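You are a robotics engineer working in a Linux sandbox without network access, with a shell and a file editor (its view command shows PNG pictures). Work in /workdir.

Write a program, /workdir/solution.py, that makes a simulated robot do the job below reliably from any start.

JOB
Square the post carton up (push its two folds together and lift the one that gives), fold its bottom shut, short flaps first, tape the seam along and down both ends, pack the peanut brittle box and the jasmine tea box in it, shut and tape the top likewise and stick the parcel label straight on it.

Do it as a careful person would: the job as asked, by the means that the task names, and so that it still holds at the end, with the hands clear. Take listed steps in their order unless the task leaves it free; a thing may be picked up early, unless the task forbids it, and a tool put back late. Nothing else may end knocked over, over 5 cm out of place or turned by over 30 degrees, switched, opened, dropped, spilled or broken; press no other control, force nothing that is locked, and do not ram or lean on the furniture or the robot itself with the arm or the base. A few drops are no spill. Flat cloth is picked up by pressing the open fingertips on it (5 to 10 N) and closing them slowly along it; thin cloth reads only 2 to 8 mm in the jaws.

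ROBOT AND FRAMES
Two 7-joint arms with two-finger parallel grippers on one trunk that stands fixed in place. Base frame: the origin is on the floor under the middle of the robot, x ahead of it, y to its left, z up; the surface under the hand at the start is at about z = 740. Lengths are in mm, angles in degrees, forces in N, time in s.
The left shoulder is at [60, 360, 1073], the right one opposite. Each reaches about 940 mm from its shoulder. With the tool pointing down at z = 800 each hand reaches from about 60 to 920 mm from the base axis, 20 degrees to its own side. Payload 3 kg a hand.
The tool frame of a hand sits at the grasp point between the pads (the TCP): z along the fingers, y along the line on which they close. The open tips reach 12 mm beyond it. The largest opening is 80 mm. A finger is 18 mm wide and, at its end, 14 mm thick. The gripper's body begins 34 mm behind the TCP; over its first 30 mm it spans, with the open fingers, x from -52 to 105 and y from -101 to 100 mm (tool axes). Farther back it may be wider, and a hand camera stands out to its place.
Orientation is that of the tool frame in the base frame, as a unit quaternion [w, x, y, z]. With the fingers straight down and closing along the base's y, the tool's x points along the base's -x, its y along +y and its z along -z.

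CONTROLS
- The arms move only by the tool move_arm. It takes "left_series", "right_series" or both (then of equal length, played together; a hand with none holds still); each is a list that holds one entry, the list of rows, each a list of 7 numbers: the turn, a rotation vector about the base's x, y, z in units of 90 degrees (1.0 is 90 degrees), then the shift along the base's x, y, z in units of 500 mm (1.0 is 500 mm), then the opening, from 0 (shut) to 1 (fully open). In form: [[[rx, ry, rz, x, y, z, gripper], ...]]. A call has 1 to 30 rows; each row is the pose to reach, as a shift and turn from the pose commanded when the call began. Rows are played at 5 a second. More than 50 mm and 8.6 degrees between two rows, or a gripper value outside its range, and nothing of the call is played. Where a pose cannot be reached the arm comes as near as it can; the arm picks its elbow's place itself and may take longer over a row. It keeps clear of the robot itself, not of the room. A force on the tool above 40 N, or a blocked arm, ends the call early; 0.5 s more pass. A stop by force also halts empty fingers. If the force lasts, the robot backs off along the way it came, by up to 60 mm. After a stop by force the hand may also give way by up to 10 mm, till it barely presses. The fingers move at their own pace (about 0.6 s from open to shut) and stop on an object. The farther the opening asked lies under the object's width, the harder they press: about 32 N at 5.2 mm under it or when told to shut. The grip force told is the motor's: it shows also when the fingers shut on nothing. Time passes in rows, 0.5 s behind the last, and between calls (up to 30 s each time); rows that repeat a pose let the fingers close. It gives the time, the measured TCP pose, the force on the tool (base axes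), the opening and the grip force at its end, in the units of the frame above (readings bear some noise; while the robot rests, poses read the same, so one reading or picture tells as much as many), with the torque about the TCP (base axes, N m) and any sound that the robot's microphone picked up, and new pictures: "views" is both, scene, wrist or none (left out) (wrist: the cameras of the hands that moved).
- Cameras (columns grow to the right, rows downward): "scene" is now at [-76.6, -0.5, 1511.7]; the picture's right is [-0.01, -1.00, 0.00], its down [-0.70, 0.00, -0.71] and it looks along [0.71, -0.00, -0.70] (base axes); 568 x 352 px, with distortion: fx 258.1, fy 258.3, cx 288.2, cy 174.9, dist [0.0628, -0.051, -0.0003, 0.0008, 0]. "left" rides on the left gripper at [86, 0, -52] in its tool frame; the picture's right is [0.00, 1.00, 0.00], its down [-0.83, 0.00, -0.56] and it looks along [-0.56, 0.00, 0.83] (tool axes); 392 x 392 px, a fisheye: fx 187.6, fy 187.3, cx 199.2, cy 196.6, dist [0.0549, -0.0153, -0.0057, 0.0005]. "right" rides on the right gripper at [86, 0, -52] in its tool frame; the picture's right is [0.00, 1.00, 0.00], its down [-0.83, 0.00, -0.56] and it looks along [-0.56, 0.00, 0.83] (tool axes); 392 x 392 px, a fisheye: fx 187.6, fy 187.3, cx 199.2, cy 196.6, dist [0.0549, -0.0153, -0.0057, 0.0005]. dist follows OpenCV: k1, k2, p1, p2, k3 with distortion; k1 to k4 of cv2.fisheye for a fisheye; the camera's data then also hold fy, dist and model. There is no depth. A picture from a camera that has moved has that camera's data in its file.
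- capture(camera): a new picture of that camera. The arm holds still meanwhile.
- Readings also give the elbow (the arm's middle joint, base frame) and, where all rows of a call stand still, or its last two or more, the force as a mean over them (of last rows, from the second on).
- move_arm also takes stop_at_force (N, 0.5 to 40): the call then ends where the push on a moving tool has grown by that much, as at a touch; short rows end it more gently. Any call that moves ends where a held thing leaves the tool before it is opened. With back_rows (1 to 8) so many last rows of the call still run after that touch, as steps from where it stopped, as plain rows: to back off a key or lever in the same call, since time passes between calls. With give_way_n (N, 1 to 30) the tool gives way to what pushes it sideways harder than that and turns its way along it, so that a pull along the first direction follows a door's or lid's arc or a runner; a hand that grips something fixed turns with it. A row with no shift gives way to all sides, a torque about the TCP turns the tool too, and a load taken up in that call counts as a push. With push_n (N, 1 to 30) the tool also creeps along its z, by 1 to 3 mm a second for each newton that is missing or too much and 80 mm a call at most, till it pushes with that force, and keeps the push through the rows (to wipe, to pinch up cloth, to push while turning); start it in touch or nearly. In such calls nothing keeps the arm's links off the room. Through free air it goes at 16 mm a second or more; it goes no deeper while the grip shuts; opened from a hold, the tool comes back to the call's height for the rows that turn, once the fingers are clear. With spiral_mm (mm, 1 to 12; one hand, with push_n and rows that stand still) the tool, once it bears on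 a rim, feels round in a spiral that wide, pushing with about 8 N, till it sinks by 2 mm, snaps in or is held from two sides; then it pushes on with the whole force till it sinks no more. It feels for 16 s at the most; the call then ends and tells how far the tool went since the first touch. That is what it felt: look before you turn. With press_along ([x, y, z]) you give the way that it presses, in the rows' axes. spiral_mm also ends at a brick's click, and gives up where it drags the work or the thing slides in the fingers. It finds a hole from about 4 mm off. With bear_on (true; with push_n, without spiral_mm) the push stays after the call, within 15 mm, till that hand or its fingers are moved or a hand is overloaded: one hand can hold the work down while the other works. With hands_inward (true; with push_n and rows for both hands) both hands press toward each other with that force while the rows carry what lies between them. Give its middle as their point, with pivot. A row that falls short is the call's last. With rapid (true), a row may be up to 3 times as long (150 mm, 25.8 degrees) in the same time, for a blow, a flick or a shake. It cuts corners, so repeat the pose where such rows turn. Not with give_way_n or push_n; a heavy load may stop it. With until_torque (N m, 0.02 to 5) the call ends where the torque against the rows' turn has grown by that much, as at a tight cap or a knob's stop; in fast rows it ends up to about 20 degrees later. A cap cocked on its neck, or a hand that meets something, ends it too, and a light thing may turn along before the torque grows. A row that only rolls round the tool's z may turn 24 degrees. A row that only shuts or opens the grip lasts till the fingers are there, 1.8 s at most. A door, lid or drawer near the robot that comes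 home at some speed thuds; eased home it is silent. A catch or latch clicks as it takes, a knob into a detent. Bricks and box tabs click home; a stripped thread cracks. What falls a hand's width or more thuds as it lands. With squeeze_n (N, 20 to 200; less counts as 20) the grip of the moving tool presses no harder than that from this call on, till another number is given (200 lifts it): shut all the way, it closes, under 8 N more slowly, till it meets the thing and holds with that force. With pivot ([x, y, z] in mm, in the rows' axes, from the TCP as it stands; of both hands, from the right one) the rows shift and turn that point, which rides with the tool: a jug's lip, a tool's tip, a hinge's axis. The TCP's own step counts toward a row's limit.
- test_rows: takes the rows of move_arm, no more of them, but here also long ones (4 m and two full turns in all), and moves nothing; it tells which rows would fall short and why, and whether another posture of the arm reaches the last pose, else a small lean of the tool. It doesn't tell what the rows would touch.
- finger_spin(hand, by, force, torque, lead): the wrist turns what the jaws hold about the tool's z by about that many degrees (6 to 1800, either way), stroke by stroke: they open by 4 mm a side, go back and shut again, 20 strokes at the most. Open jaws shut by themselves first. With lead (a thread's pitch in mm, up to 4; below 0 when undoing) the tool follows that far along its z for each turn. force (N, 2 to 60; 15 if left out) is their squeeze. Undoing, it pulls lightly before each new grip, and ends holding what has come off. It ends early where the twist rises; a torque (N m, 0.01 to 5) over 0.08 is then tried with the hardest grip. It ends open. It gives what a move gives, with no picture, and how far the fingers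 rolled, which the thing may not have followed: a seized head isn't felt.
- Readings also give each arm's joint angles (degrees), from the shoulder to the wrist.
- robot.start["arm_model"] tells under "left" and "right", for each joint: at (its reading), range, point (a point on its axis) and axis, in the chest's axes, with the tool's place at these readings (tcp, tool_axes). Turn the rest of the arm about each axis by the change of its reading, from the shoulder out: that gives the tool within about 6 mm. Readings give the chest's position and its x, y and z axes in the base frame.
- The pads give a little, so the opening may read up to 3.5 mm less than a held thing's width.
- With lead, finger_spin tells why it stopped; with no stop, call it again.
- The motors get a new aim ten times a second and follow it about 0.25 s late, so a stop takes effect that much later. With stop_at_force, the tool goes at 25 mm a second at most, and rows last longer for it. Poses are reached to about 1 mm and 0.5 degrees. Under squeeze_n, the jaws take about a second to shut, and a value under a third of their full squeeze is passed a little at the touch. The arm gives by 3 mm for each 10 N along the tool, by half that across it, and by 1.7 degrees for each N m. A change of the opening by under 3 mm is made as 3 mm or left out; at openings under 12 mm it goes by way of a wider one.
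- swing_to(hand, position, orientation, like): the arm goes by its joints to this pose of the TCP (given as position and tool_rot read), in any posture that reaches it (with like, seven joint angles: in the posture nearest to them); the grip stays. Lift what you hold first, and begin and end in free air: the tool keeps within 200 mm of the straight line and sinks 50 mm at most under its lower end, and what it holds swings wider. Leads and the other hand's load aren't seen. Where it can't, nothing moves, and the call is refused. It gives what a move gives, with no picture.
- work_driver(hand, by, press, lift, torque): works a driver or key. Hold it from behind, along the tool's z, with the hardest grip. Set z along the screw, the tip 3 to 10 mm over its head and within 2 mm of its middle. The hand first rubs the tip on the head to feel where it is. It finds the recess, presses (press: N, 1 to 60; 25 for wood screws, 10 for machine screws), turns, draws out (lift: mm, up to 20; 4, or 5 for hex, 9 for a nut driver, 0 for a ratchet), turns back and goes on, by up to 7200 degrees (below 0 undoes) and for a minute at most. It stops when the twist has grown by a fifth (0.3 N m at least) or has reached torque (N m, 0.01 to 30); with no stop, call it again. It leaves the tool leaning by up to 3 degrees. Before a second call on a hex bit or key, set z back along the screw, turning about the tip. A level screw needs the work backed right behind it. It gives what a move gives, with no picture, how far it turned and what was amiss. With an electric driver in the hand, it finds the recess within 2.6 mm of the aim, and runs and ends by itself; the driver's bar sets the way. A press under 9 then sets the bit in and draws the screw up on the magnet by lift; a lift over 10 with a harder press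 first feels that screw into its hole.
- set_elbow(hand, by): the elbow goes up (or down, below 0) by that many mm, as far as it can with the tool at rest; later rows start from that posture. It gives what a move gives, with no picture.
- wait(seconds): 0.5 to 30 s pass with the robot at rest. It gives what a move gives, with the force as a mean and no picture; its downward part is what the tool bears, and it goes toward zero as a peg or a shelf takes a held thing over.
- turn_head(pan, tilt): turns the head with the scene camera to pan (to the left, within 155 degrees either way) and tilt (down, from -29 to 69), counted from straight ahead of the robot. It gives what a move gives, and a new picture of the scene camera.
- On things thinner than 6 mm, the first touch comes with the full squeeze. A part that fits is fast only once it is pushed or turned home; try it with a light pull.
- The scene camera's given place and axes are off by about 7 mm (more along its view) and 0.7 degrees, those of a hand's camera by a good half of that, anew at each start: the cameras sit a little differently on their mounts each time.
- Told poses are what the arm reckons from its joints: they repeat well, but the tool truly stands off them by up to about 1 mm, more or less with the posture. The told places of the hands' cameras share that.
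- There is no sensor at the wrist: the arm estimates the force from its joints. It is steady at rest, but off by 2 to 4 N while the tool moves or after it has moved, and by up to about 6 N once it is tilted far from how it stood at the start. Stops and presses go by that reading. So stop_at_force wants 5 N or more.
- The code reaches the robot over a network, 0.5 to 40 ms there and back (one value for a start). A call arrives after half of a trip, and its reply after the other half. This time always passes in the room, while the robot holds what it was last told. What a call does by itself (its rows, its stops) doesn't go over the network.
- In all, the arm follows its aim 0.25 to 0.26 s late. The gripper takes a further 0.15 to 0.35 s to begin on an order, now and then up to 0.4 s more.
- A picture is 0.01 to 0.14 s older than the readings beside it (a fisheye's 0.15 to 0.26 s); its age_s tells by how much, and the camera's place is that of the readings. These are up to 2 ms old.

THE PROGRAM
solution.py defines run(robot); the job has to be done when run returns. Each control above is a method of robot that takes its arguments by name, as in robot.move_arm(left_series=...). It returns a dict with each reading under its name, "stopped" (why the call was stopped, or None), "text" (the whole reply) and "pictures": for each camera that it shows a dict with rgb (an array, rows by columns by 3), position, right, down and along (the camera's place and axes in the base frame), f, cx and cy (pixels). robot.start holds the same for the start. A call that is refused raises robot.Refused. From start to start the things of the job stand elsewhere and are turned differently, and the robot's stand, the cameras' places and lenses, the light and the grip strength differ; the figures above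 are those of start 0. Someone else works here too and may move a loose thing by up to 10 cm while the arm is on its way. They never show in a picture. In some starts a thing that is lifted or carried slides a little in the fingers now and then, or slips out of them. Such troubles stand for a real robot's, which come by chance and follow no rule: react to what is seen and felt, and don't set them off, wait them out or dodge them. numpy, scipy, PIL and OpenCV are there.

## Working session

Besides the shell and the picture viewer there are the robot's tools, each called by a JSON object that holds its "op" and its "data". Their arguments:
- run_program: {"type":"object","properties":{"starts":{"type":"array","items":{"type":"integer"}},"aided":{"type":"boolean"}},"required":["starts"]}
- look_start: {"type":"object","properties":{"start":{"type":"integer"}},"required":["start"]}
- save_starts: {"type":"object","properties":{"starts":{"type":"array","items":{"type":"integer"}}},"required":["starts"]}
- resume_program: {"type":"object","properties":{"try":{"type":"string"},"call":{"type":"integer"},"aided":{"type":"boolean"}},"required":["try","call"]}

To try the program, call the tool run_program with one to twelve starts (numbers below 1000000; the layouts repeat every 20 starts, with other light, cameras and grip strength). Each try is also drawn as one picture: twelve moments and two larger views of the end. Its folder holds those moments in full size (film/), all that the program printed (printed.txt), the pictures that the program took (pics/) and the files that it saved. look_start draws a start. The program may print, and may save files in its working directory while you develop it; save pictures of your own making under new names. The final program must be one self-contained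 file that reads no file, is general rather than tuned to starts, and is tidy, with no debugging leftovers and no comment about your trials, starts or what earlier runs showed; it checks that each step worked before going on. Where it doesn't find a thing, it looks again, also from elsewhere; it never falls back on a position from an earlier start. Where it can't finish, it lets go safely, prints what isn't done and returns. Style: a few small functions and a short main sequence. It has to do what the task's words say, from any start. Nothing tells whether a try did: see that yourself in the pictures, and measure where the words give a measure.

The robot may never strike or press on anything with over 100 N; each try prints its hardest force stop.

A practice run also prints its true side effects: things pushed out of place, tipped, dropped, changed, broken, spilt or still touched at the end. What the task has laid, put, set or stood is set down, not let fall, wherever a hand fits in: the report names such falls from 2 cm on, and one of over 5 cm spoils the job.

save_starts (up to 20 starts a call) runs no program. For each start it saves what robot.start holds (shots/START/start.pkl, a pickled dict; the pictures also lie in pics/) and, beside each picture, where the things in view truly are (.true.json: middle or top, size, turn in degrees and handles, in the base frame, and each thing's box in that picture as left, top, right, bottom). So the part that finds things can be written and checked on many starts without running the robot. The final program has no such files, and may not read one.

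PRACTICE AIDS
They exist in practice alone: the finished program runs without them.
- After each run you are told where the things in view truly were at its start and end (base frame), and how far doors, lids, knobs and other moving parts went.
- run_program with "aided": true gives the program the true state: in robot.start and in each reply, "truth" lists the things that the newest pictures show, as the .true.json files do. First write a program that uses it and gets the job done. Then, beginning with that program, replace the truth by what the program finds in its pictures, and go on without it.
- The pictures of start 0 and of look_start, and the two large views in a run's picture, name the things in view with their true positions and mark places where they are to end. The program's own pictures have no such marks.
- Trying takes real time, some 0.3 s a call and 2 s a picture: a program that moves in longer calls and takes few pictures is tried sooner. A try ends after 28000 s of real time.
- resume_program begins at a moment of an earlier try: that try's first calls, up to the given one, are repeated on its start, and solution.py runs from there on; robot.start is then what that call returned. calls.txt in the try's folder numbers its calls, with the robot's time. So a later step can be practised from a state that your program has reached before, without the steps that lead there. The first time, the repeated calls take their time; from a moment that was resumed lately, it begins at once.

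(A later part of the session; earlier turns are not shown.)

```bash
cd /workdir; cat src/c2_moving.py src/e_main.py
```

```text
# ---------------------------------------------------------------- moving about

def overhand(hand, pose):
    """A plain posture, elbow up, for a pose with the fingers more or less down."""
    side = 1 if hand == "left" else -1
    shoulder = -bearing(pose[0] - SHOULDER[hand])
    return [side * shoulder, 15, 0, 110, 0, 60, (side * (shoulder + bearing(pose[1][:, 1]) - 90) + 209) % 360 - 209]


def stretch(hand, pose):
    """How far the wrist is from the shoulder."""
    return norm(pose[0] - pose[1][:, 2] * 210 - SHOULDER[hand])


def within_reach(hand, pose):
    """The pose, drawn toward the shoulder at its height if it is too far for the arm."""
    return shifted(pose, unit((SHOULDER[hand] - pose[0]) * (1, 1, 0)) * max(0, stretch(hand, pose) - 745))


def at_height(pose, height):
    return shifted(pose, Z * (height - pose[0][2]))


def park(arms, *hands):
    for hand in hands:
        if norm(arms.pose[hand][0] - PARKED[hand][0]) > 5:
            if arms.pose[hand][0][2] < CLEAR:
                arms.move(**{hand: at_height(arms.pose[hand], CLEAR)})
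            arms.swing(hand, PARKED[hand], POSTURE[hand + " parked"])


def set_down(arms, hand, grasp):
    """Lowers what the hand holds till it stands, and lets go."""
    arms.go(step=20, **{hand: opened(shifted(grasp, Z * 15), None)})
    arms.move(step=3, stop_at_force=6, **{hand: opened(shifted(grasp, -Z * 5), None)})
    arms.grip(hand, grasp[2])


def back_off(arms):
    """Leaves the hands empty and out of the way."""
    arms.state = arms.robot.wait(seconds=1)
    for hand in "right", "left":
        if hand in arms.taken and arms.holds(hand):
            grasp, posture = arms.taken[hand]
            hanging = hand == "right" and arms.pose[hand][1][2, 2] > -0.5
            height = max(arms.pose[hand][0][2], 1220 if hanging else 1000)
            arms.move(step=25, **{hand: within_reach(hand, at_height(arms.pose[hand], height))})
            arms.swing(hand, opened(at_height(grasp, max(1000, grasp[0][2] + 40)), None), posture)
            set_down(arms, hand, grasp)
        arms.taken.pop(hand, None)
        if arms.pose[hand][0][2] < CLEAR:
            arms.move(step=10, **{hand: shifted(arms.pose[hand], -arms.pose[hand][1][:, 2] * 40)})
        park(arms, hand)


def leaning(along, angle):
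    """Fingers down and closing along a line; the hand leans to the right of it, which raises its camera."""
    return turn(along, angle) @ tool(-Z, along)


def from_side(along, side, pitch):
    """Pointing across the carton from its left (side 1) or right (-1), pitched down, the camera below."""
    return tool(-Z * sin(pitch) - np.cross(Z, along) * side * cos(pitch), along * side)


def pitched(ahead):
    """Closing vertically, and pitched to keep the hand's body off the table."""
    return tool(ahead - Z, Z)


def overlook(hand, point, roll=0):
    """A pose within reach from which the hand's camera looks down at a point of the floor plan."""
    way = (point - SHOULDER[hand])[:2]
    ahead, left = heading(bearing(way))
    back = max(130, norm(way) - 540)
    sight = ahead * back - Z * 320
    rotation = turn(sight, roll) @ turn(left, 24 - bearing((320, back))) @ tool(-Z, left)
    return put(LENS, rotation, point + Z * TABLE - sight, 80)


def room(pose, others):
    """How near the lowest points of the hand come to the other things."""
    rail = [(x, y, -34) for x in (-20, 20) for y in range(-100, 101, 10)]
    fingers = [(x, side * (pose[2] / 2 + y), z) for x in (-9, 9) for side in (-1, 1)
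               for y, z in ((14, 12), (19, -2), (32, -20))]
    bracket = [(x, y, -40) for x in (-52, 60, 100) for y in (-16, 0, 16)]
    wrist = [(44 * cos(a), 44 * sin(a), -105) for a in range(0, 360, 30)]
    points = pose[0] + np.array(rail + fingers + bracket + wrist) @ pose[1].T
    return min(other.gap(points) for other in others)


# ---------------------------------------------------------------- looking

TABLE_MIDDLE, TABLE_REACH = vec(650, -150), 650
CARTON_YAWS = range(-45, 46, 5)
LOOSE = vec(30, 30, 15)                                 # how far a fit may stray from its guess in x, y and yaw
GRIP, ROLLER = vec(-33, -17, 0), vec(141.5, -50.5, 0)   # in the gun's frame: x to its head, z up as it lies
NOSE = vec(-186, -45, 29)                               # its foremost lower corner, in the frame of the hand on it
HANDLE = 22.0                                           # its width


def gun_grasp(gun):
    return gun.middle + turn(Z, gun.yaw) @ GRIP + Z * (TABLE + 29), turn(Z, gun.yaw) @ DOWN, 50


class Eyes:
    """Finds things with the cameras and remembers where it saw them last."""

    def __init__(self, arms):
        self.arms, self.grey, self.mount = arms, {}, {}
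        self.things, self.places, self.gun_home = {}, {}, None
        self.front = self.leaflet = None                # the lines that bound the free part of the table
        self.flat = self.ended = self.box = None        # the carton lying, on its end and standing

    def picture(self, camera):
        picture = self.arms.picture(camera)
        picture["axes"] = np.array([picture[axis] for axis in ("right", "down", "along")])
        picture["left hand"] = self.arms.pose["left"][0]
        if camera not in self.grey:
            self.grey[camera] = table_grey(picture)
        return remounted(dict(picture, rgb=picture["rgb"] / self.grey[camera]), self.mount.get(camera, np.zeros(6)))

    def overview(self):
        park(self.arms, *HANDS)
        return self.picture("scene")

    def view(self, hand, pose, like=None):
        """The hand camera's picture from a pose."""
        self.arms.rise(hand, min(CLEAR, pose[0][2]) - 60)
        position, rotation, _ = self.arms.pose[hand]
        if norm(pose[0] - position) > 300 or Rotation.from_matrix(pose[1] @ rotation.T).magnitude() > 0.5:
            self.arms.swing(hand, pose, like or overhand(hand, pose))
        self.arms.go(hold=2, **{hand: pose})
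        return self.picture(hand)

    def from_above(self, height, x, y, yaw):
        along, across = heading(yaw)
        return self.view("right", (vec(x, y, height) - across * 70, leaning(along, 20), 80), POSTURE["above"])

    def find(self, name, shape, colour, guess, spread, yaws, look):
        """Looks from near at where a thing should be; if it is not there, searches the table and looks again, at last
        from other places."""
        for aside in (0, 0), (0, 0), (0, -90), (80, 0), (-70, -60):
            values, share = locate(look(*guess[:2] + aside, guess[2]), shape, colour, guess, spread, 130, yaws)
            if share > 0.55 and norm(values[:2] - guess[:2]) < 40:
                return values
            if share <= 0.55:
                anywhere = np.r_[TABLE_MIDDLE, guess[2:]]
                values, share = locate(self.overview(), shape, colour, anywhere, spread, TABLE_REACH, yaws)
            if share > 0.55:
                guess = values
        raise Failed("the %s is not to be seen" % name)

    def calibrate(self):
        """The flat carton shows how each camera sits on its mount."""
        self.mount = {}
        self.arms.state = self.arms.robot.turn_head(pan=-10, tilt=47)
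        mount, place = {}, vec(30, 30, 10, 0.1)
        anywhere = vec(*TABLE_MIDDLE, 0, 2)
        flat, _ = locate(self.overview(), lying_shape, "card", anywhere, place, TABLE_REACH, CARTON_YAWS)
        for hand in HANDS:              # a camera's first picture gives its grey
            self.picture(hand)
        for camera in "right", "left", "scene":
            if camera == "scene":
                pictures, slack = [self.overview()], (5, 5, 9, 0.6, 0.6, 0.6)
            else:
                pictures = [self.view(camera, overlook(camera, vec(*flat[:2], 0), roll)) for roll in (-70, 0, 70)]
                slack = 3, 3, 5, 0.3, 0.3, 0.3
                park(self.arms, camera)
            if camera == "right":
                flat, _ = locate(pictures[1], lying_shape, "card", flat, place, 130, CARTON_YAWS)
            mount[camera], flat, share = calibrate(pictures, flat, np.r_[place, slack])
            if share < 0.7:
                raise Failed("the flat carton is not to be seen")
            place = np.full(4, 0.1)
        self.mount, self.flat = mount, flat

    def survey(self):
        scene = self.overview()
        self.front = edge_across(scene, np.arange(250, 580, 3), np.arange(-400, 250, 5), (0.5, 0.9))
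        self.leaflet = edge_across(scene, np.arange(660, 1020, 3), np.arange(-420, -120, 5), (0.85, 1.15))
        for name, kind in KINDS.items():
            (x, y, yaw), share = locate(scene, partial(placed, kind.blocks), kind.colour, vec(*TABLE_MIDDLE, 0),
                                        LOOSE, TABLE_REACH, kind.yaws)
            self.things[name] = Thing(vec(x, y, 0), yaw, kind.size)
            if share < 0.6:
                self.thing(name)

    def thing(self, name):
        def look(x, y, yaw):
            thing = Thing(vec(x, y, 0), yaw, kind.size)
            if name == GUN:
                return self.view("right", shifted(gun_grasp(thing), Z * 240))
            return self.view("left", overlook("left", thing.middle))

        kind, last = KINDS[name], self.things[name]
        x, y, yaw = self.find(name, partial(placed, kind.blocks), kind.colour, vec(*last.middle[:2], last.yaw),
                              LOOSE, kind.yaws, look)
        self.things[name] = Thing(vec(x, y, 0), yaw, kind.size)
        return self.things[name]

    def obstacles(self, *but):
        """The blocks that the loose things and the label's feeder take up."""
        parts = {LABEL: [(0, 0, (114, 76, 75.5)), (26, 0, (120, 118, 75.5))],
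                 GUN: [(-89, -17, (128, 24, 45)), (34, 10, (98, 98, 58)), (115, -35, (80, 56, 58))]}
        return [Thing(thing.middle + turn(Z, thing.yaw) @ (x, y, 0), thing.yaw, size)
                for name, thing in self.things.items() if name not in but
                for x, y, size in parts.get(name, [(0, 0, thing.size)])]

    def lying(self):
        """The middle, yaw and skew of the carton on its side."""
        self.flat = self.find("carton", lying_shape, "card", self.flat, vec(30, 30, 10, 10),
                              CARTON_YAWS, partial(self.from_above, 1050))
        return vec(*self.flat[:2], 0), self.flat[2], self.flat[3]

    def on_end(self):
        """The middle, yaw and left flap's angle of the carton on its end."""
        self.ended = self.find("carton", on_end_shape, "card", vec(*self.ended[:3], 0, 0, 0, 0),
                               vec(30, 30, 10, 5, 5, 5, 5), CARTON_YAWS, partial(self.from_above, 1120))
        return vec(*self.ended[:2], 0), self.ended[2], self.ended[3]

    def standing(self, expected=None):
        box = self.box = expected or self.box
        guess = vec(*box.middle[:2], box.yaw, box.skew, *box.flaps)
        stiffness = 5 if min(box.flaps[:2]) > 75 else 1
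        spread = np.r_[30, 30, 10, vec(3, 10, 10, 10, 10) / stiffness]
        x, y, yaw, skew, *flaps = self.find("carton", partial(standing_shape, box.hinge), "card", guess, spread,
                                            box.yaw + np.arange(-40, 41, 4), partial(self.from_above, box.hinge + 215))
        self.box = Carton(vec(x, y, 0), yaw, box.hinge, skew, tuple(flaps))
        return self.box

    def on_carton(self, name, height):
        """Where a thing lies in or on the carton (x, y, yaw in its frame), or None."""
        kind, box = KINDS[name], self.box
        blocks = kind.blocks + np.outer((1, 0, 0, 0), Z * height)
        guess = vec(*box.middle[:2], 0)
        for aside in -90, 70:
            picture = self.from_above(box.hinge + 215, *box.at(aside, 0, 0)[:2], box.yaw)
            (x, y, yaw), share = locate(picture, partial(placed, blocks), kind.colour, guess, LOOSE, 90, kind.yaws)
            x, y, _ = (vec(x, y, 0) - box.middle) @ turn(Z, box.yaw)
            if share > 0.5 and abs(x) < LENGTH / 2 and abs(y) < WIDTH / 2:
                return x, y, yaw - box.yaw
        return None

    def taped(self):
        """Whether tape, which is redder than the card beside it, runs all along the seam and down both ends."""
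        def redness(x, z, *offsets):
            points = [[box.at(end * x, offset + y, z) for y in range(-14, 15)] for offset in offsets]
            r, g, b = colours_at(picture, np.array(points)).mean(axis=(0, 1))
            return r * r / (g * b)

        box = self.standing(self.box.folded(left=90, right=90))
        for end in -1, 1:
            picture = self.view("right", (box.at(end * 130, 0, 200), tool(-Z, -end * box.across), 80))
            spots = [(x, 2) for x in range(10, 101, 15)] + [(END + 2, -12), (END + 2, -29)]
            note("taped", end, [round(float(redness(*s, 0) / redness(*s, -48, 48)), 2) for s in spots + [(END + 2, -49)]])
            if any(redness(*spot, 0) < 1.15 * redness(*spot, -48, 48) for spot in spots):
                return False
        return True

    def handle_distance(self):
        """How far the gun's handle is from the right camera, going by how wide it looks."""
        picture = self.picture("right")
        window = grid(np.arange(-8, 9, 2), np.arange(-30, 30, 0.1), 40) @ self.arms.measured("right")[1].T
        r, g, _ = colours_at(picture, picture["position"] + window).T
        return 40 * HANDLE / max(1, np.median(np.sum(r > 1.8 * g, axis=1)) / 10)


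# ---------------------------------------------------------------- choosing places

def slabs(*rectangles):
    """Points that fill level rectangles (x from, x to, y from, y to, height)."""
    def span(low, high):
        return np.linspace(low, high, (high - low) // 25 + 2)

    return np.vstack([grid(span(x0, x1), span(y0, y1), TABLE + z).reshape(-1, 3) for x0, x1, y0, y1, z in rectangles])


# What the carton and the hands sweep round the place where it is squared up, and round the one where it is packed.
SQUARING = slabs((-126, 126, -187, 187, 0), (-15, 15, -210, 279, 10), (-15, 15, -253, 295, 45),
                 (-100, 100, -221, 221, 47), (-15, 15, -260, 305, 62))
WORKING = slabs((-125, 125, -90, 90, 0), (-320, -100, 0, 103, 47), (-180, 20, 0, 158, 64), (-85, -55, -175, 175, 47))


def roomiest(eyes, sweep, wished, yaw, margins):
    """The place (middle, yaw) near the wished one where a sweep is clear of all things. The margins to be kept besides
    follow from its distances to the table's edge, to the leaflet that stands at the back and to the two shoulders."""
    obstacles, sweep = eyes.obstacles(), sweep @ turn(Z, yaw).T

    def cost(middle):
        x, y, _ = middle
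        gaps = [other.gap(middle + sweep) for other in obstacles]
        gaps += margins(x - np.polyval(eyes.front, y), np.polyval(eyes.leaflet, y - 60) - x,
                        *(norm((middle - SHOULDER[hand])[:2]) for hand in HANDS))
        return sum(min(gap - 12, 0) ** 2 for gap in gaps) + norm(middle - wished) / 2

    return min(wished + grid(np.arange(-130, 71, 10), np.arange(-100, 131, 10), 0).reshape(-1, 3), key=cost), yaw


def squaring_place(eyes):
    return roomiest(eyes, SQUARING, vec(600, -290, 0), 0,
                    lambda edge, leaflet, left, right: [edge - 70, leaflet - 136, 885 - left])


def working_place(eyes, behind):
    """A place for the standing carton that leaves the gun that much room between its middle and the leaflet."""
    middle, yaw = roomiest(eyes, WORKING, vec(595, -240, 0), 7,
                           lambda edge, leaflet, left, right: [edge - 100, leaflet - behind, 830 - left, right - 482])
    return middle, yaw + np.clip((585 - middle[0]) / 8, 0, 6)   # near the robot, the right elbow needs the seam turned


# ---------------------------------------------------------------- the job

def persist(arms, step, tries=4):
    """Whether a step worked. Each step begins with a look at how things stand, so it can be tried again."""
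    for attempt in range(tries + 1):
        try:
            if attempt:
                back_off(arms)
            if attempt < tries:
                step()
                return True
        except (Failed, arms.robot.Refused, cv2.error) as trouble:
            print("Backing off:", trouble)
    return False


def job(arms, eyes):
    """The steps, in their order."""
    places = eyes.places
    return [
        ("look round", lambda: (eyes.calibrate(), eyes.survey())),
        ("move the gun out of the way", lambda: move_gun(arms, eyes, at_work=True)),
        ("make room for the work", lambda: clear_space(arms, eyes)),
        ("square the carton up", lambda: square_up(arms, eyes)),
        ("stand it bottom up", lambda: stand_up(arms, eyes, places["bottom"])),
        ("shut and tape the bottom", lambda: seal(arms, eyes, places["bottom"])),
        ("roll the carton onto its end", lambda: roll_onto_end(arms, eyes, places["top"])),
        ("stand it upright", lambda: tip_upright(arms, eyes, (places["top"][0], PACKING_YAW))),
        ("spread its flaps", lambda: spread_flaps(arms, eyes)),
        ("pack the " + PEANUT, lambda: pack(arms, eyes, PEANUT, BOARD)),
        ("pack the " + TEA, lambda: pack(arms, eyes, TEA, BOARD + KINDS[PEANUT].size[2])),
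        ("raise the flaps", lambda: raise_flaps(arms, eyes)),
        ("turn the carton for taping", lambda: recentre(arms, eyes, places["top"])),
        ("shut and tape the top", lambda: seal(arms, eyes, places["top"])),
        ("put the gun back", lambda: move_gun(arms, eyes, at_work=False)),
        ("take the label", lambda: take_label(arms, eyes)),
        ("stick it on", lambda: stick_label(arms, eyes)),
        ("press it down", lambda: press_label(arms, eyes)),
        ("clear the hands", lambda: park(arms, *HANDS)),
    ]


def run(robot):
    arms = Arms(robot)
    steps = job(arms, Eyes(arms))
    while steps and persist(arms, steps[0][1]):
        del steps[0]
    if steps:
        print("Not done:", "; ".join(name for name, _ in steps))
```

```bash
cd /workdir; sed -n 1,330p src/d_steps.py
```

```text
# ---------------------------------------------------------------- squaring up

def slide(arms, start, goal):
    """Drags the flat carton under two fingertips. A place is (middle, yaw)."""
    def hands(place, height):
        ahead, left = heading(place[1])
        return {hand: (place[0] + spot + Z * (TABLE + height), tool(-Z, ahead), 0)
                for hand, spot in zip(HANDS, (left * 165 - ahead * nearer, -left * 130))}

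    nearer = np.clip(stretch("left", (start[0] + heading(start[1])[1] * 165 + Z * TABLE, DOWN)) - 755, 0, 90)
    arms.go(**hands(start, 130))
    arms.go(step=20, **hands(start, 32))
    arms.go(step=4, hold=2, **hands(start, 19))
    arms.go(step=8, swivel=2, hold=2, **hands(goal, 19))
    arms.go(step=20, **hands(goal, 120))


def raise_walls(arms, middle, yaw):
    """Pushes the folds together, lifts the right one and bends the walls past square so that they stay up."""
    ahead, left = heading(yaw)
    upright = tool(-Z, ahead)
    by_left = middle + left * 200 + Z * (TABLE + 14), upright, 0
    by_right = middle - left * 201 + Z * (TABLE + 15), upright, 0
    arms.go(left=shifted(by_left, Z * 90), right=shifted(by_right, Z * 90))
    arms.go(left=shifted(by_left, Z * 10), right=shifted(by_right, Z * 10), step=20)
    arms.go(left=by_left, right=by_right, step=4, hold=1)
    arms.touch("right", shifted(by_right, left * 40), 7)
    arms.go(left=shifted(by_left, -left * 12), right=shifted(arms.pose["right"], left * 12 + Z * 12), step=3, hold=2)

    def heel(angle):        # the left fold moves right as the walls rise, which makes room for the left hand
        return middle + left * (191 - min(80, WIDTH * (1 - cos(angle)))) + Z * (TABLE + BOARD)

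    def crest(angle):       # the right fold
        return heel(angle) - left * (LENGTH + WIDTH * cos(angle) + BOARD * sin(angle)) + Z * WIDTH * sin(angle)

    def stop(angle, press=0):           # beside the left fold
        lean = np.interp(angle, [42, 72], [0, 28])
        inward, up = lean / 3 * cos(angle) - BOARD * sin(angle) + press, lean / 3 * sin(angle) - 0.5
        return put((-9, 0, TIP), turn(ahead, -lean) @ upright, heel(angle) - left * inward + Z * up)

    def anchor(angle, press=0):         # on the foot of the left wall
        wall, outward = Z * sin(angle) - left * cos(angle), Z * cos(angle) + left * sin(angle)
        point = heel(angle) + wall * 12 + outward * (BOARD - press)
        return put((-9, 0, TIP), turn(ahead, -np.interp(angle, [40, 70], [0, 30])) @ upright, point)

    def lifter(angle, press=0):
        return put((9, 0, TIP), upright, crest(angle) + left * press - Z * 3)

    def fork(angle, press=0, away=0):   # the open fingers stand astride the right fold
        away += max(0, 14 * (np.tan(np.radians(max(0, angle - 90))) - np.tan(np.radians(12))))
        point = crest(angle) + left * (70 / cos(12) - away) + Z * (BOARD - press)
        return put((0, 35, TIP), tool(left * sin(12) - Z * cos(12), left), point, 70)

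    def squeeze(angle):
        return np.interp(angle, [8, 20, 40], [12, 3, 2])

    def weight(angle):
        return np.interp(angle, [16, 30, 60, 72, 100, 115], [0, -2, -2, 4, 4, 0])

    angles = [6, 8, 10, 13, 16, 20, 25, 30, 35, 40, 45, 50, 55, 58]
    arms.go(left=[stop(a, squeeze(a)) for a in angles], right=[lifter(a, squeeze(a)) for a in angles], step=7, hold=1)
    angles = np.linspace(52, 16, 8)
    arms.go(left=[stop(a) for a in angles], right=[lifter(a) for a in angles])
    off, on = lifter(16, -8), fork(16, 0, 10)
    arms.go(right=[off, shifted(off, Z * 90), shifted(on, Z * 90), shifted(on, Z * 30)])
    arms.go(right=[on, fork(16)], step=6)
    arms.go(left=[shifted(stop(16), left * 2 + Z * 12), anchor(17, -3), anchor(17, 1)], step=6, hold=1)
    angles = np.r_[np.linspace(20, 55, 9), np.linspace(59, 73, 5)]
    arms.go(left=[anchor(a, 1.5) for a in angles], right=[fork(a, weight(a)) for a in angles], step=6, hold=1)
    angles = np.linspace(76, 93, 6)
    arms.go_through(left=[shifted(anchor(73, 1.5), left * 85 * (cos(73) - cos(a))) for a in angles],
                    right=[fork(a, weight(a)) for a in angles], step=5, hold=1)
    p, r, _ = arms.pose["left"]
    arms.go(left=[(p + left * 10 + Z * 40, r, 0), (p + left * 30 + Z * 130, upright, 0),
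                  (p + left * 150 + Z * 250, upright, 0)], step=30)
    for _ in range(2):
        arms.go(right=[fork(a, weight(a)) for a in np.linspace(96, 133, 10)], step=7, hold=10)
        arms.go(right=[fork(a, np.interp(a, [100, 130], [-2, 0])) for a in np.linspace(130, 92, 8)], hold=1)
    easing = [fork(a, np.interp(a, [84, 90], [-8, -4])) for a in np.linspace(90, 75, 6)]
    arms.go(right=easing + [fork(75, -60, 10)], hold=1, step=10)


def square_up(arms, eyes):
    place = squaring_place(eyes)
    for _ in range(4):
        middle, yaw, skew = eyes.lying()
        if skew > 65:
            return
        if norm(middle - place[0]) > 12 or abs(yaw - place[1]) > 3:
            slide(arms, (middle, yaw), place)
            eyes.flat = vec(*place[0][:2], place[1], skew)
        else:
            raise_walls(arms, middle, yaw)
            eyes.flat = vec(*middle[:2], yaw, 86)
        park(arms, "left")
    raise Failed("the carton's walls do not stand")


def pinch_flap(arms, pinch, hover, like):
    arms.swing("left", shifted(pinch, hover), like)
    arms.go(left=[shifted(pinch, -pinch[1][:, 2] * 45), pinch], step=15)
    arms.take("left", "flap", 1.5, 7)


def set_carton_down(arms, pose):
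    arms.go(left=shifted(pose, Z * 12), step=20)
    arms.touch("left", shifted(pose, -Z * 12), 5)
    arms.grip("left", 32)
    park(arms, "left")


def stand_up(arms, eyes, goal):
    """Takes the lying carton by its upper flap and stands it bottom up at the goal (middle, yaw)."""
    middle, yaw, skew = eyes.lying()
    ahead, left = heading(yaw)
    edge = middle - left * WIDTH / 2 * cos(skew) - ahead * (DEPTH / 2 + FLAP) + Z * (TABLE + 5.5 + WIDTH * sin(skew))
    hold = tool(turn(Z, -15) @ ahead, Z)
    point = edge + ahead * 10
    park(arms, "right")
    pinch_flap(arms, (point, hold, 40), -hold[:, 2] * 60 + Y * 60 + Z * 80, POSTURE["pinch"])
    along, across = heading(goal[1])
    quarter = goal[1] + 90 - yaw
    rim = goal[0] + across * SIDE + along * WIDTH / 2 * cos(skew) + Z * (TABLE + 2 * FLAP + DEPTH - 10)

    def tipped(point, angle, swung):
        return point, turn(Z, swung) @ turn(left, angle) @ hold, 0

    arms.go(left=[tipped(point + Z * 40, 0, 0), tipped(point + Z * 150 + left * 30, 25, 0),
                  tipped(point + Z * 210 + left * 60, 60, 20), tipped(rim + Z * 90, 90, quarter)])
    set_carton_down(arms, tipped(rim, 90, quarter))
    eyes.standing(Carton(*goal, BOTTOM_UP, 85))


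def recentre(arms, eyes, goal):
    """Carries the carton by its upright left flap to the goal, unless it stands there."""
    def by_flap(box, opening):
        return box.at(0, SIDE, FLAP - 10), tool(box.along * sin(15) - Z * cos(15), box.across), opening

    box = eyes.standing()
    if norm(box.middle - goal[0]) < 10 and abs(box.yaw - goal[1]) < 4:
        return box
    park(arms, "right")
    pinch_flap(arms, by_flap(box, 50), Z * 70, POSTURE["rim"])
    placed_box = box._replace(middle=goal[0], yaw=goal[1])
    arms.go(left=shifted(by_flap(box, 0), Z * 12), step=6)
    set_carton_down(arms, by_flap(placed_box, 0))
    return eyes.standing(placed_box.folded(left=0))


# ---------------------------------------------------------------- folding an end shut

HOLDING = 22                        # N with which the left hand holds the carton while it is taped


def crease_short(arms, box, end):
    """Rolls a short flap (end 1: far, -1: near) over under a fingertip on its edge."""
    rotation = leaning(box.along, 20)

    def on_edge(angle, lift=0):
        point = box.at(end * (END - FLAP * sin(angle)), 10, FLAP * cos(angle) + 1.5 * sin(angle) - SHORT_DROP + lift)
        return put((-9, -end * 47, TIP), rotation, point, 80)

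    arms.go(right=on_edge(0, 50))
    arms.go(right=on_edge(0, 9), step=20)
    felt = arms.touch("right", on_edge(0, -10)) - 12
    arms.go(right=[on_edge(a, felt * cos(a)) for a in np.linspace(0, 93, 16)], hold=2)
    arms.go(right=[on_edge(a, felt * cos(a)) for a in np.linspace(93, 40, 6)] + [on_edge(37, 60)], hold=1)


def overbend_short(arms, box, end):
    """Presses a creased short flap into the carton, so that it springs back less."""
    rotation = tool(-Z * cos(10) - box.along * end * sin(10), box.along)

    def on_face(angle, lift=0):
        radius, spot = (43, 54) if angle < 80 else (29, 40)
        point = box.at(end * (END - radius * sin(angle) + 1.75 * cos(angle)), 0,
                       radius * cos(angle) + 1.75 * sin(angle) - SHORT_DROP + lift)
        return put((0, -end * spot, TIP), rotation, point, 80)

    arms.go(right=on_face(48, 100))
    arms.go(right=on_face(48, 6), step=20)
    arms.go(right=[on_face(a) for a in np.linspace(48, 126, 14)], hold=5)
    arms.go(right=[on_face(a) for a in np.linspace(126, 60, 10)], hold=1)
    arms.go(right=on_face(60, 110))


def fold_left_flap(arms, box):
    """The long flaps jam on raised short ones, so the right hand keeps those down until the left flap traps them."""
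    def on_shorts(lift):
        return put((-9, 0, TIP), leaning(box.along, 20), box.at(0, 4, lift - SHORT_DROP), 80)

    def on_edge(angle, lift=0, away=0):
        point = box.at(-92, SIDE - FLAP * sin(angle) + away, FLAP * cos(angle) + 1.75 * sin(angle) + lift)
        return put((9, 47, TIP - 10), from_side(box.along, 1, np.interp(angle, [45, 85], [0, 25])), point, 80)

    start = box.flaps[0]
    arms.swing("left", on_edge(start, 70, 90), POSTURE["fold"])
    arms.go(right=on_shorts(130))
    arms.go(right=on_shorts(42), step=15)
    arms.go(right=on_shorts(1), step=5, hold=2)
    arms.go(left=[on_edge(start, 30), on_edge(start, 10)], step=20)
    felt = arms.touch("left", on_edge(start, -10)) - 12.5
    arms.go(left=[on_edge(a, np.interp(a, [15, 35], [felt, 0])) for a in np.arange(start, 44, 3)], hold=2)
    arms.go(right=[on_shorts(30), on_shorts(160)], step=12)
    arms.go(left=[on_edge(a) for a in np.linspace(45, 91, 12)], hold=2)
    arms.go(left=[on_edge(a) for a in np.linspace(90, 30, 9)] + [on_edge(30, 40, 40), on_edge(30, 120, 160)])


def fold_right_flap(arms, box):
    def on_edge(angle, lift=0):
        point = box.at(0, FLAP * sin(angle) - SIDE, FLAP * cos(angle) + 1.75 * sin(angle) + lift)
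        return put((np.interp(angle, [60, 90], [0, -3]), 0, TIP), leaning(box.along, 20), point, 80)

    start = box.flaps[1]
    arms.go(right=on_edge(start, 50))
    arms.go(right=on_edge(start, 12), step=15)
    felt = arms.touch("right", on_edge(start, -8)) - 11
    angles = np.arange(start, 91, 4)
    arms.go(right=[on_edge(a, np.interp(a, [15, 35, 80, 90], [felt, -1, 0, 2])) for a in angles], hold=2)
    arms.go(right=[on_edge(a) for a in np.linspace(90, 30, 9)] + [on_edge(30, 80)])


def hold_seam(arms, box):
    """The left hand presses both long flaps shut at the near end."""
    def astride(lift, opening):
        rotation = tool(box.along * sin(50) - Z * cos(50), box.across)
        return put((9, 0, TIP), rotation, box.at(-65, 0, 1.75 + lift), opening)

    arms.swing("left", shifted(astride(130, 76), -box.along * 60), POSTURE["hold seam"])
    arms.go(left=astride(80, 76))
    arms.go(left=astride(55, 76), step=15)
    arms.go(left=[astride(*a) for a in ((40, 70), (30, 56), (20, 46), (10, 40), (2, 40), (-5, 40))], step=4, hold=2)
    arms.bear_down("left", HOLDING)
    if arms.pose["left"][0][2] > astride(5, 40)[0][2]:
        raise Failed("the flaps do not lie flat")


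def shut(arms, eyes, goal):
    """Folds the flaps that still stand, the short ones first, and leaves the left hand holding them down."""
    def stands(flap):
        return eyes.box.flaps[FLAPS.index(flap)] < 22

    def check(flap, **angles):
        eyes.standing(eyes.box.folded(**angles))
        if stands(flap):
            raise Failed("the %s flap still stands" % flap)

    eyes.standing()
    if stands("left"):
        for flap, end in ("near", -1), ("far", 1):
            if stands(flap):
                crease_short(arms, eyes.box, end)
                check(flap, **{flap: 47})
        for flap, end in ("near", -1), ("far", 1):
            overbend_short(arms, eyes.box, end)
            check(flap, **{flap: 66})
        fold_left_flap(arms, recentre(arms, eyes, goal))
        check("left", left=44, near=85, far=85)
    if stands("right"):
        fold_right_flap(arms, eyes.box)
        check("right", left=40, right=45)
    hold_seam(arms, eyes.box)
    return eyes.standing(eyes.box.folded(left=90, right=90, near=90, far=90))


# ---------------------------------------------------------------- taping

def take_gun(arms, eyes):
    gun = eyes.thing(GUN)
    arms.go(right=shifted(gun_grasp(gun), Z * 50))
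    arms.go(right=gun_grasp(gun), step=5, stop_at_force=12)
    arms.take("right", GUN, 18, 26)
    eyes.gun_home = eyes.gun_home or gun
    return gun


def gun_place(eyes, at_work):
    """Where the gun was found; during the work farther right, if it would be in the carton's way there."""
    home = eyes.gun_home or eyes.things[GUN]
    return home._replace(middle=home.middle - Y * 170) if at_work and home.middle[1] > -500 else home


def lay_gun_down(arms, eyes, place):
    set_down(arms, "right", gun_grasp(place))
    eyes.things[GUN] = place


def move_gun(arms, eyes, at_work):
    """Lays the gun in its place, unless it lies there."""
    def misplaced():
        gun, place = eyes.thing(GUN), gun_place(eyes, at_work)
        return norm(gun.middle - place.middle) > 20 or abs(gun.yaw - place.yaw) > 10

    if misplaced():
        gun, place = take_gun(arms, eyes), gun_place(eyes, at_work)
        arms.rise("right", 810, step=6)
        arms.go(right=[opened(at_height(gun_grasp(place._replace(yaw=yaw)), 810), 0)
                       for yaw in ((gun.yaw + place.yaw) / 2, place.yaw)], step=20, swivel=5)
        lay_gun_down(arms, eyes, place)
        if misplaced():
            raise Failed("the gun does not lie in its place")


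def gun_pose(box, sag, x, z, slope):
    """The right hand's pose with the roller's axis at that place and the gun pointing at that slope."""
    head = -box.along * cos(slope) + Z * sin(slope)
    gun = np.column_stack([head, np.cross(-box.across, head), -box.across])
    return box.at(x, 0, z) + gun @ (GRIP - ROLLER), gun @ turn(Y, -sag) @ DOWN, 0


def tilting(box, gun, lowest):
    """The poses that turn a lying gun head down beside the carton, with its nose low over the table."""
    (start, flat, _), (end, steep, _) = gun_grasp(gun), shifted(gun_pose(box, 0, 20, 0, -100), -box.across * 170)
    whole, poses = Rotation.from_matrix(steep @ flat.T).as_rotvec(), []
    for t in np.linspace(0, 1, 12):
        rotation = Rotation.from_rotvec(whole * t).as_matrix() @ flat
        height = TABLE + np.interp(t, [0.45, 0.8], [lowest, 30]) - (rotation @ NOSE)[2]
        poses.append(within_reach("right", at_height((start + (end - start) * t ** 2, rotation, 0), height)))
    return poses


def bring_gun(arms, eyes, box):
    """Holds the gun head down behind the far wall. Returns the angle by which it has sagged in the jaws on the way.
    Weak jaws cannot hold it level, so the table bears its nose until it is steep."""
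    gun = take_gun(arms, eyes)
    lying = eyes.handle_distance()
    if arms.pose["left"][0][2] > box.hinge + 60:
        raise Failed("the left hand had to leave the seam for a look")
    arms.go(right=tilting(box, gun, 1), step=30, swivel=6)
    note("gun")
```

```bash
cd /workdir; sed -n 331,660p src/d_steps.py; cat src/x_dev.py; cat dev/sqx.sh
```

```text
    over = [shifted(gun_pose(box, 0, 60, 50, -100), -box.across * 140), gun_pose(box, 0, 138, 50, -100)]
    arms.go(right=over + [gun_pose(box, 0, 138, -54, -100)], step=30, hold=1)
    sag = bearing((LENS[0], lying - eyes.handle_distance()))
    note("sag", lying, sag)
    if abs(sag) > 9:
        raise Failed("the gun has slid in the fingers")
    return sag


def hold_side(arms, box):
    """The left hand leaves the seam to the gun and bears on the flap beside it."""
    def beside(lift):
        return put((9, 0, TIP), from_side(box.along, 1, 45), box.at(10, 60, 1.75 + lift), 80)

    held = arms.pose["left"]
    arms.go(left=[shifted(held, Z * 20 - box.along * 20), shifted(held, Z * 90 - box.along * 60 + box.across * 140)],
            step=20)
    arms.swing("left", shifted(beside(70), box.across * 90), POSTURE["hold side"])
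    arms.go(left=beside(10), step=20)
    arms.go(left=beside(-5), step=2, hold=1)
    arms.bear_down("left", HOLDING)


def tape(arms, eyes, box):
    """Up the far wall, along the seam, down the near wall, and cut. The gun gives sideways, the more the weaker the
    jaws are, so the roller's path lies inside the carton's outline. It goes wide round the near corner, where it would
    jam, and feels for the near wall. The gun points straight at that wall, or the push would twist it in the jaws."""
    def roll(path, step, hold=1):
        arms.go_through(HOLDING, right=[gun_at(*point) for point in path], step=step, swivel=2, hold=hold)

    gun_at = partial(gun_pose, box, bring_gun(arms, eyes, box))
    deepest = np.interp(arms.state["right_gripper_force"], [22, 36], [102, 112])
    upward = (134, -54, -100), (119, -54, -100), (113, -45, -103), (107, -28, -110), (103, -6, -110), (102, 6, -110)
    roll([(max(x, deepest), z, slope) for x, z, slope in upward] + [(97, 10.5, -110), (70, 9, -118)], step=4)
    hold_side(arms, box)
    roll([(0, 6, -130), (-95, 5, -137), (-110, 8, -139), (-124, 12, -148), (-135, 4, -165), (-138, -9, -178)], step=5)
    wall = -105 - arms.touch("right", gun_at(-105, -9, -178))
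    note("wall", wall)
    roll([(wall + 5, -9, -178), (wall + 9, -56, -168)], step=3)
    roll([(wall + 5, -57, -138), (wall + 3, -57, -127)], step=40)
    roll([(wall - 30, -58, -127)], step=4, hold=0)
    place = gun_place(eyes, True)
    arms.go(right=[shifted(gun_at(-150, -45, -115), -box.across * 140), *tilting(box, place, 15)[::-1]],
            step=30, swivel=6)
    note("gun")
    lay_gun_down(arms, eyes, place)
    arms.go(left=shifted(arms.pose["left"], Z * 60 + box.across * 40), step=20)
    park(arms, "left")


def seal(arms, eyes, goal):
    move_gun(arms, eyes, at_work=True)
    tape(arms, eyes, shut(arms, eyes, goal))
    if not eyes.taped():
        raise Failed("the tape has not taken")


# ---------------------------------------------------------------- turning over

def both(poses):
    """Turns a list of poses of both hands into a list for each hand."""
    return {hand: [pose[hand] for pose in poses] for hand in HANDS}


def roll_onto_end(arms, eyes, goal):
    """Clamps the long walls between the hands and rolls the carton onto its far end."""
    def hands(point, yaw, roll=0, gap=-7.0):
        along, across = heading(yaw)
        return {hand: put((0, 0, TIP), turn(across, roll) @ from_side(along, side, 0),
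                          point + across * side * (WIDTH / 2 + BOARD + gap), 44) for hand, side in zip(HANDS, (1, -1))}

    def rolled(roll):
        level = (start + (end - start) * roll / 90) * vec(1, 1, 0)
        point = level + Z * (TABLE + 183.5 * sin(roll) + 152 * cos(roll) + 18)
        return hands(point, box.yaw + (goal[1] - box.yaw) * roll / 90, roll)

    box, along = eyes.standing(), heading(goal[1])[0]
    start, end = box.at(-70, 0, -25), goal[0] + along * 57 + Z * (TABLE + 183.5)
    for hand, pose in hands(start + Z * 150, box.yaw, gap=50).items():
        arms.swing(hand, pose, POSTURE[hand + " clamp"])
    arms.go(step=25, **hands(start, box.yaw, gap=14))
    arms.go(step=3, hold=1, **hands(start, box.yaw))
    arms.go(step=12, swivel=4, **both([rolled(a) for a in range(0, 91, 10)]))
    arms.go(step=3, hold=1, **hands(end, goal[1], 90))
    arms.go(step=4, **hands(end, goal[1], 90, 14))
    arms.go(**both([hands(end + Z * 20, goal[1], 90, 40), hands(end + Z * 170, goal[1], 90, 70)]))
    park(arms, *HANDS)
    eyes.ended = vec(*(goal[0] + along * 31)[:2], goal[1])
    eyes.on_end()


def tip_upright(arms, eyes, goal):
    """Takes the carton from its end by the left flap and stands it on its bottom."""
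    def tipped(angle, clear):
        level = (point + (rim - point) * angle / 90) * vec(1, 1, 0)
        rotation = turn(Z, (goal[1] - yaw) * angle / 90) @ turn(across, angle) @ hold
        return level + Z * (TABLE + 168 * sin(angle) + 113.5 * cos(angle) + clear), rotation, 0

    middle, yaw, flap = eyes.on_end()
    along, across = heading(yaw)
    hold = tool(along, -across)
    point = middle - along * (DEPTH / 2 + FLAP - 10) + across * (SIDE - 65 * sin(flap)) + Z * (TABLE + 113.5)
    rim = goal[0] + heading(goal[1])[1] * SIDE
    park(arms, "right")
    pinch_flap(arms, (point, hold, 40), Z * 120 - along * 50, POSTURE["pinch side"])
    arms.go(left=[tipped(a, 30) for a in range(0, 91, 15)], step=25, swivel=6)
    set_carton_down(arms, tipped(90, 0))
    eyes.standing(Carton(*goal, UPRIGHT))


# ---------------------------------------------------------------- packing

def on_long_flaps(box, angles, radius, face, pitch, lift=0, away=0):
    """Both hands on the inner (face 1) or outer (-1) faces of the long flaps, which are folded in by these angles."""
    poses = {}
    for hand, side, angle in zip(HANDS, (1, -1), angles):
        overhang = 17 * np.tan(np.radians(max(0, 90 - pitch + angle))) if face > 0 else 0
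        gap = face * (BOARD / 2 + overhang + away)
        y, z = SIDE - radius * sin(angle) - gap * cos(angle), radius * cos(angle) - gap * sin(angle)
        poses[hand] = put((9 * face, 0, TIP), from_side(box.along, side, pitch), box.at(0, side * y, z + lift), 80)
    return poses


def spread_flaps(arms, eyes):
    """Bends the long flaps outward, so that a hand fits into the carton."""
    box = eyes.standing()
    start = vec(*box.flaps[:2])
    for hand, pose in on_long_flaps(box, (-30, -30), 58, 1, 62, lift=150).items():
        arms.swing(hand, pose, POSTURE[hand + " spread"])
    arms.go(step=20, **both([on_long_flaps(box, start, 58, 1, 62, lift, 8) for lift in (60, 0)]))
    arms.go(step=6, hold=4, **both([on_long_flaps(box, angles, 58, 1, 62) for angles in np.linspace(start, -64, 12)]))
    arms.go(step=10, **both([on_long_flaps(box, (a, a), 58, 1, 62) for a in (-55, -45, -35, -25)]))
    arms.go(**on_long_flaps(box, (-25, -25), 58, 1, 62, 120))
    park(arms, "left")
    if max(eyes.standing(box.folded(left=-30, right=-30)).flaps[:2]) > -18:
        raise Failed("the flaps do not stay spread")


def raise_flaps(arms, eyes):
    """Pushes the spread flaps back upright."""
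    box = eyes.standing()
    start = vec(*box.flaps[:2])
    for hand, pose in on_long_flaps(box, start, 62, -1, 35, 130, 40).items():
        arms.swing(hand, pose, POSTURE[hand + " clamp"])
    arms.go(step=20, **on_long_flaps(box, start, 62, -1, 35, 0, 20))
    arms.go(step=6, hold=4, **both([on_long_flaps(box, angles, 62, -1, 35) for angles in np.linspace(start, 3.5, 8)]))
    arms.go(**both([on_long_flaps(box, (0, 0), 62, -1, 35, 0, 40), on_long_flaps(box, (0, 0), 62, -1, 35, 160, 80)]))
    park(arms, *HANDS)
    if min(eyes.standing(box.folded(left=-9, right=-9)).flaps[:2]) < -20:
        raise Failed("the flaps do not stay up")


PACKING_YAW = -4                    # turned so, the carton suits the left wrist
INSET, ASIDE, LEAN = 1, -3, 20      # a grasp with which the hand and its camera just fit into the carton


def grasps(goods, depths=(INSET,), tilts=(0,), asides=(ASIDE,), leans=(LEAN,)):
    """Grasps across a box, each from both sides; the one that is easier to reach comes first."""
    for depth, tilt, aside, lean in product(depths, tilts, asides, leans):
        pair = [(goods.middle + lengthwise * aside + Z * (TABLE + goods.size[2] - depth),
                 turn(lengthwise, tilt) @ leaning(closing, lean), goods.size[1] + 20)
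                for lengthwise, closing in (heading(goods.yaw), heading(goods.yaw + 180))]
        yield from sorted(pair, key=partial(stretch, "left"))


def ease(others, grasp):
    """The room and the reach that a grasp leaves, as far as they matter."""
    return min(room(grasp, others), 755 - stretch("left", grasp), 20)


def handiest(goods, others):
    return max(grasps(goods), key=partial(ease, others))


def carton_block(middle, yaw):
    return Thing(middle, yaw, (228, 234, 176))


def take_goods(arms, name, grasp):
    width = KINDS[name].size[1]
    arms.swing("left", at_height(grasp, 990), overhand("left", grasp))
    arms.go(left=shifted(grasp, Z * 35), step=25)
    arms.go(left=grasp, step=5, stop_at_force=10)
    arms.take("left", name, width - 8, width + 2, (width - 4, width - 7))
    note("goods", name)


def free_place(eyes, goods, grasp, others):
    """The nearest place where a box will be easy to take, and the grasp as it will be there."""
    options = product(grid(np.arange(380, 760, 15), np.arange(40, 340, 15), 0).reshape(-1, 3), (0, -45, 45, -90, 90))
    for middle, angle in sorted(options, key=lambda option: norm(option[0] - goods.middle) + abs(option[1])):
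        moved = Thing(middle, goods.yaw + angle, goods.size)
        release = middle + turn(Z, angle) @ (grasp[0] - goods.middle), turn(Z, angle) @ grasp[1], grasp[2]
        if (middle[0] > np.polyval(eyes.front, middle[1]) + 65
                and min(other.gap(moved.outline()) for other in others) > 40
                and ease(others, release) > 10 and ease(others, handiest(moved, others)) >= 20):
            return moved, release
    raise Failed("there is no free place for a box")


def make_room(arms, eyes, name, carton, coming=()):
    """Moves a box to where the hand fits round it, now and when the coming blocks stand too. Returns the grasp there.
    A grasp by its top edges alone keeps the hand above its neighbours."""
    others = eyes.obstacles(name) + [carton]
    later = [*others, *coming]
    for _ in range(3):
        goods = eyes.thing(name)
        if ease(later, handiest(goods, later)) > 10:
            return handiest(goods, later)
        asides = vec(0, -0.15, 0.15, -0.3, 0.3, -0.42, 0.42) * goods.size[0]
        grasp = max(grasps(goods, (3, -5), (0, -6, 6), asides, (0, 15, 30)), key=lambda g: min(12, ease(others, g)))
        moved, release = free_place(eyes, goods, grasp, later)
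        note("drag", name[:3], moved.middle - goods.middle, moved.yaw - goods.yaw, grasp[0] - goods.middle, grasp[1][2, 1:], ease(others, grasp))
        take_goods(arms, name, grasp)
        arms.go(left=[opened(shifted(pose, Z * 110), None) for pose in (grasp, release)], step=20, swivel=5)
        set_down(arms, "left", release)
        eyes.things[name] = moved
    raise Failed("there is no room for the hand round the " + name)


def clear_space(arms, eyes):
    """Chooses where the bottom and the top will be shut, and frees the boxes while the carton is still flat."""
    if not eyes.places:
        eyes.places.update(bottom=working_place(eyes, 150), top=working_place(eyes, 178))
    note("work", eyes.places)
    flat = Thing(vec(*eyes.flat[:2], 0), eyes.flat[2], (252, 374, 10))
    for name in PEANUT, TEA:
        make_room(arms, eyes, name, flat, [carton_block(*eyes.places["top"])])
    park(arms, "left")


def pack(arms, eyes, name, floor):
    """Sets a box into the carton, that high above the table."""
    box, (_, width, height) = eyes.standing(), KINDS[name].size
    if eyes.on_carton(name, floor) is None:
        park(arms, "right")
        take_goods(arms, name, make_room(arms, eyes, name, carton_block(box.middle, box.yaw)))
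        arms.rise("left", 1010, step=25)
        place = box.middle + box.across * ASIDE + Z * (TABLE + floor + height - INSET), leaning(-box.along, LEAN), None
        beside = shifted(at_height(place, 1010), box.across * 190)
        arms.swing("left", beside, POSTURE["pack"])
        arms.go(left=at_height(place, 975), step=25)
        note("goods", name)
        if all(arms.touch("left", shifted(place, -Z * 12), 6) > 27 for _ in range(3)):      # a jolt stops it only once
            raise Failed("the %s catches on something" % name)
        arms.grip("left", width + 14)
        arms.go(left=[at_height(place, 975), beside], step=20)
        arms.swing("left", PARKED["left"], POSTURE["left parked"])
        if eyes.on_carton(name, floor) is None:
            raise Failed("the %s does not lie in the carton" % name)
    del eyes.things[name]


# ---------------------------------------------------------------- labelling

def take_label(arms, eyes):
    """Pinches the end that overhangs the feeder and peels the label off."""
    label = eyes.thing(LABEL)
    ahead = heading(label.yaw)[0]
    pinch = put((0, 0, TIP), pitched(ahead), label.middle - ahead * 39 + Z * (TABLE + label.size[2] + 8), 44)
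    arms.swing("left", shifted(pinch, Z * 110 - ahead * 50), POSTURE["pinch label"])
    arms.go(left=shifted(pinch, -ahead * 35), step=20)
    arms.go(left=pinch, step=6, hold=1)
    arms.grip("left", 0)
    note("pinched")
    arms.go(left=opened(shifted(pinch, Z * 70 - ahead * 18), 0), step=4)
    arms.rise("left", 1000, step=15)
    note("up")
    bed = label.middle + grid(range(-25, 26, 5), range(-25, 26, 5), TABLE + label.size[2])
    if coloured(colours_at(eyes.picture("left"), bed), "white").mean() > 0.4:
        raise Failed("the label is still on its feeder")
    park(arms, "left")


def lay_label(arms, box):
    """Sets the label's free end on the parcel, lays the rest down after it and draws the finger out from under it."""
    def laid(angle, lift=0):
        return box.at(39 - 84 * cos(angle), 28, 21.25 + 84 * sin(angle) + lift), pitched(box.along), 0

    arms.swing("left", laid(56, 50), POSTURE["stick label"])
    arms.go(left=laid(56), step=8, hold=1)
    note("first")
    arms.go(left=[laid(a) for a in np.linspace(52, 0, 14)], hold=2)
    arms.go(left=opened(shifted(laid(0), (box.along + Z) * 4.5), 12), hold=2)
    arms.go(left=shifted(arms.pose["left"], -box.along * 40), step=2, hold=1)
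    arms.rise("left", 980)
    note("up")


def check_label(eyes):
    place = eyes.on_carton(LABEL, eyes.standing().hinge + BOARD / 2 - TABLE - KINDS[LABEL].size[2])
    note("label", place)
    if place is None or abs(place[2]) > 8:
        raise Failed("the label is not straight on the parcel")


def stick_label(arms, eyes):
    if arms.pose["left"][2] == 0:       # the fingers are still shut on it
        box = eyes.standing()
        park(arms, "right")
        lay_label(arms, box)
        park(arms, "left")
    check_label(eyes)


def press_label(arms, eyes):
    """Presses the label down spot by spot; rubbing would drag the parcel. A dab may end early, by force."""
    def dab(x, opening):
        rotation = tool(box.along * sin(35) - Z * cos(35), box.across)
        return [put((9, 0, TIP), rotation, box.at(x, 28, lift), opening) for lift in (6, -1, -1, -1, 6)]

    box = eyes.standing()
    park(arms, "right")
    arms.swing("left", shifted(dab(0, 6)[0], Z * 100), POSTURE["hold seam"])
    for opening, xs in (6, range(50, -51, -10)), (44, range(-50, 51, 10)):
        arms.go(left=dab(xs[0], opening)[0], step=15, hold=3)
        for x in xs:
            arms.move(left=dab(x, opening), step=12)
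    arms.rise("left", 980)
    note("done")
    park(arms, "left")
    check_label(eyes)


# ================================================================ development harness
import pickle, base64, traceback, time
np.set_printoptions(precision=1, suppress=True, linewidth=200)
NC=[0]; TRUTH={}; G={}; _print=print
def log(*a): _print('#%d'%NC[0],*a,file=open('log.txt','a'))
def print(*a): log(*a); _print('#%d'%NC[0],*[str(x)[:170] for x in a])
class Spy:
    def __init__(s,r):
        s.r=r; s.start=r.start; s.Refused=r.Refused
        for t in r.start.get('truth') or []: TRUTH[t['name']]=t
    def __getattr__(s,n):
        def f(**k):
            NC[0]+=1; r=getattr(s.r,n)(**k)
            for t in r.get('truth') or []: TRUTH[t['name']]=dict(t,call=NC[0])
            if 'left_joint angles' in r:
                I=lambda k:[int(x) for x in r[k]]
                open('joints.txt','a').write('%d %s L %s %s F%s w%.1f R %s %s F%s w%.1f %s %s\n'%(NC[0],n,I('left_joint angles'),I('left_position'),I('left_wrist_force'),r['left_grip_width'],I('right_joint angles'),I('right_position'),I('right_wrist_force'),r['right_grip_width'],(r.get('stopped') or '')[:60],[v for k,v in r.items() if 'sound' in k] or ''))
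            return r
        return f
def fresh(): return {n:t for n,t in TRUTH.items() if t.get('call',0)>=NC[0]}
def note(tag,*a):
    arms=G['arms']
    if tag in('gun','goods'):
        h='right' if tag=='gun' else 'left'; arms.picture(h); g=fresh().get('red tape gun' if tag=='gun' else a[0]); p,R=arms.measured(h)
        log(tag,g and ((vec(*g['centre'])-p)@R,g.get('tilt')),arms.width(h),arms.state[h+'_gripper_force'])
    elif not a:
        arms.picture('left'); g=fresh().get(LABEL,{}); log(tag,arms.pose['left'][0],[g.get(k) for k in('centre','yaw','tilt','foot_top_z','size')],arms.state['left_wrist_force'],arms.width('left'))
    else: log(tag,*a)
_locate,_calibrate,_persist=locate,calibrate,persist
def locate(picture,shape,colour,guess,*a):
    v,q=_locate(picture,shape,colour,guess,*a); T=fresh(); t=''
    n={'yellow':PEANUT,'green':TEA,'gun':'red tape gun','white':LABEL}.get(colour)
    if n in T: t=vec(*T[n]['centre'][:2],T[n]['yaw'])
    if not n:
        t=[T[k].get('top',T[k].get('centre'))[:2]+[T[k].get('yaw')] for k in('post carton inside','post carton') if k in T][:1]
        t+=[round(x['now']) for k,x in sorted(T.items()) if k.endswith(('bottom' if len(v)==8 and shape.args[0]>900 else 'top')+' flap') and len(v)>4]
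    log('  see',colour,picture['model'][:4],v,'%.2f'%q,t); return v,q
def calibrate(*a):
    r=_calibrate(*a); log('  cal',r[0],r[1],'%.2f'%r[2]); return r
def run(robot):
    arms=G['arms']=Arms(Spy(robot)); eyes=Eyes(arms); first=0
    if RESUME:
        first,state,pose,NC[0]=pickle.loads(base64.b64decode(RESUME)); eyes.__dict__.update(state); arms.pose=pose
        eyes.gun_home=eyes.gun_home and Thing(*eyes.gun_home)
        for k in 'things','box':
            v=getattr(eyes,k); setattr(eyes,k,{n:Thing(*t) for n,t in v.items()} if k=='things' else v and Carton(*v))
    for k,(name,step) in enumerate(job(arms,eyes)):
        if k<first: continue
        if k>LAST: break
        st={n:v for n,v in eyes.__dict__.items() if n!='arms'}; st['things']={n:tuple(t) for n,t in st['things'].items()}; st['box']=st['box'] and tuple(st['box']); st['gun_home']=st['gun_home'] and tuple(st['gun_home'])
        open('state%d.txt'%k,'w').write(base64.b64encode(pickle.dumps((k,st,arms.pose,NC[0]))).decode()); log('STEP',k,name)
        try:
            if not _persist(arms,step,TRIES): print('NOT DONE',name); return
        except Exception as e:
            print('NOT DONE',name,repr(e)); log(traceback.format_exc()); return
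    print('DONE',arms.state['time_s'])
# sqx.sh RUN : squaring with the true state after each move
cat > /workdir/src/extra.py <<EOF
_go=Arms.go
def go(self,**k):
    _go(self,**k)
    if G.get('tell'):
        self.picture('scene'); T=fresh(); c=T.get('post carton inside'); s=self.state
        log([round(T[n]['now']) for n in ('post carton left wall','post carton back wall') if n in T],c and (c['top'],c['yaw']),vec(*s['left_position']),s['left_wrist_force'],vec(*s['right_position']),s['right_wrist_force'])
Arms.go=go
_rw=raise_walls
def raise_walls(*a):
    G['tell']=1; _rw(*a); G['tell']=0; raise ValueError
EOF
cd /workdir/src; sh mk.sh $1 3 3 1; rm extra.py
```

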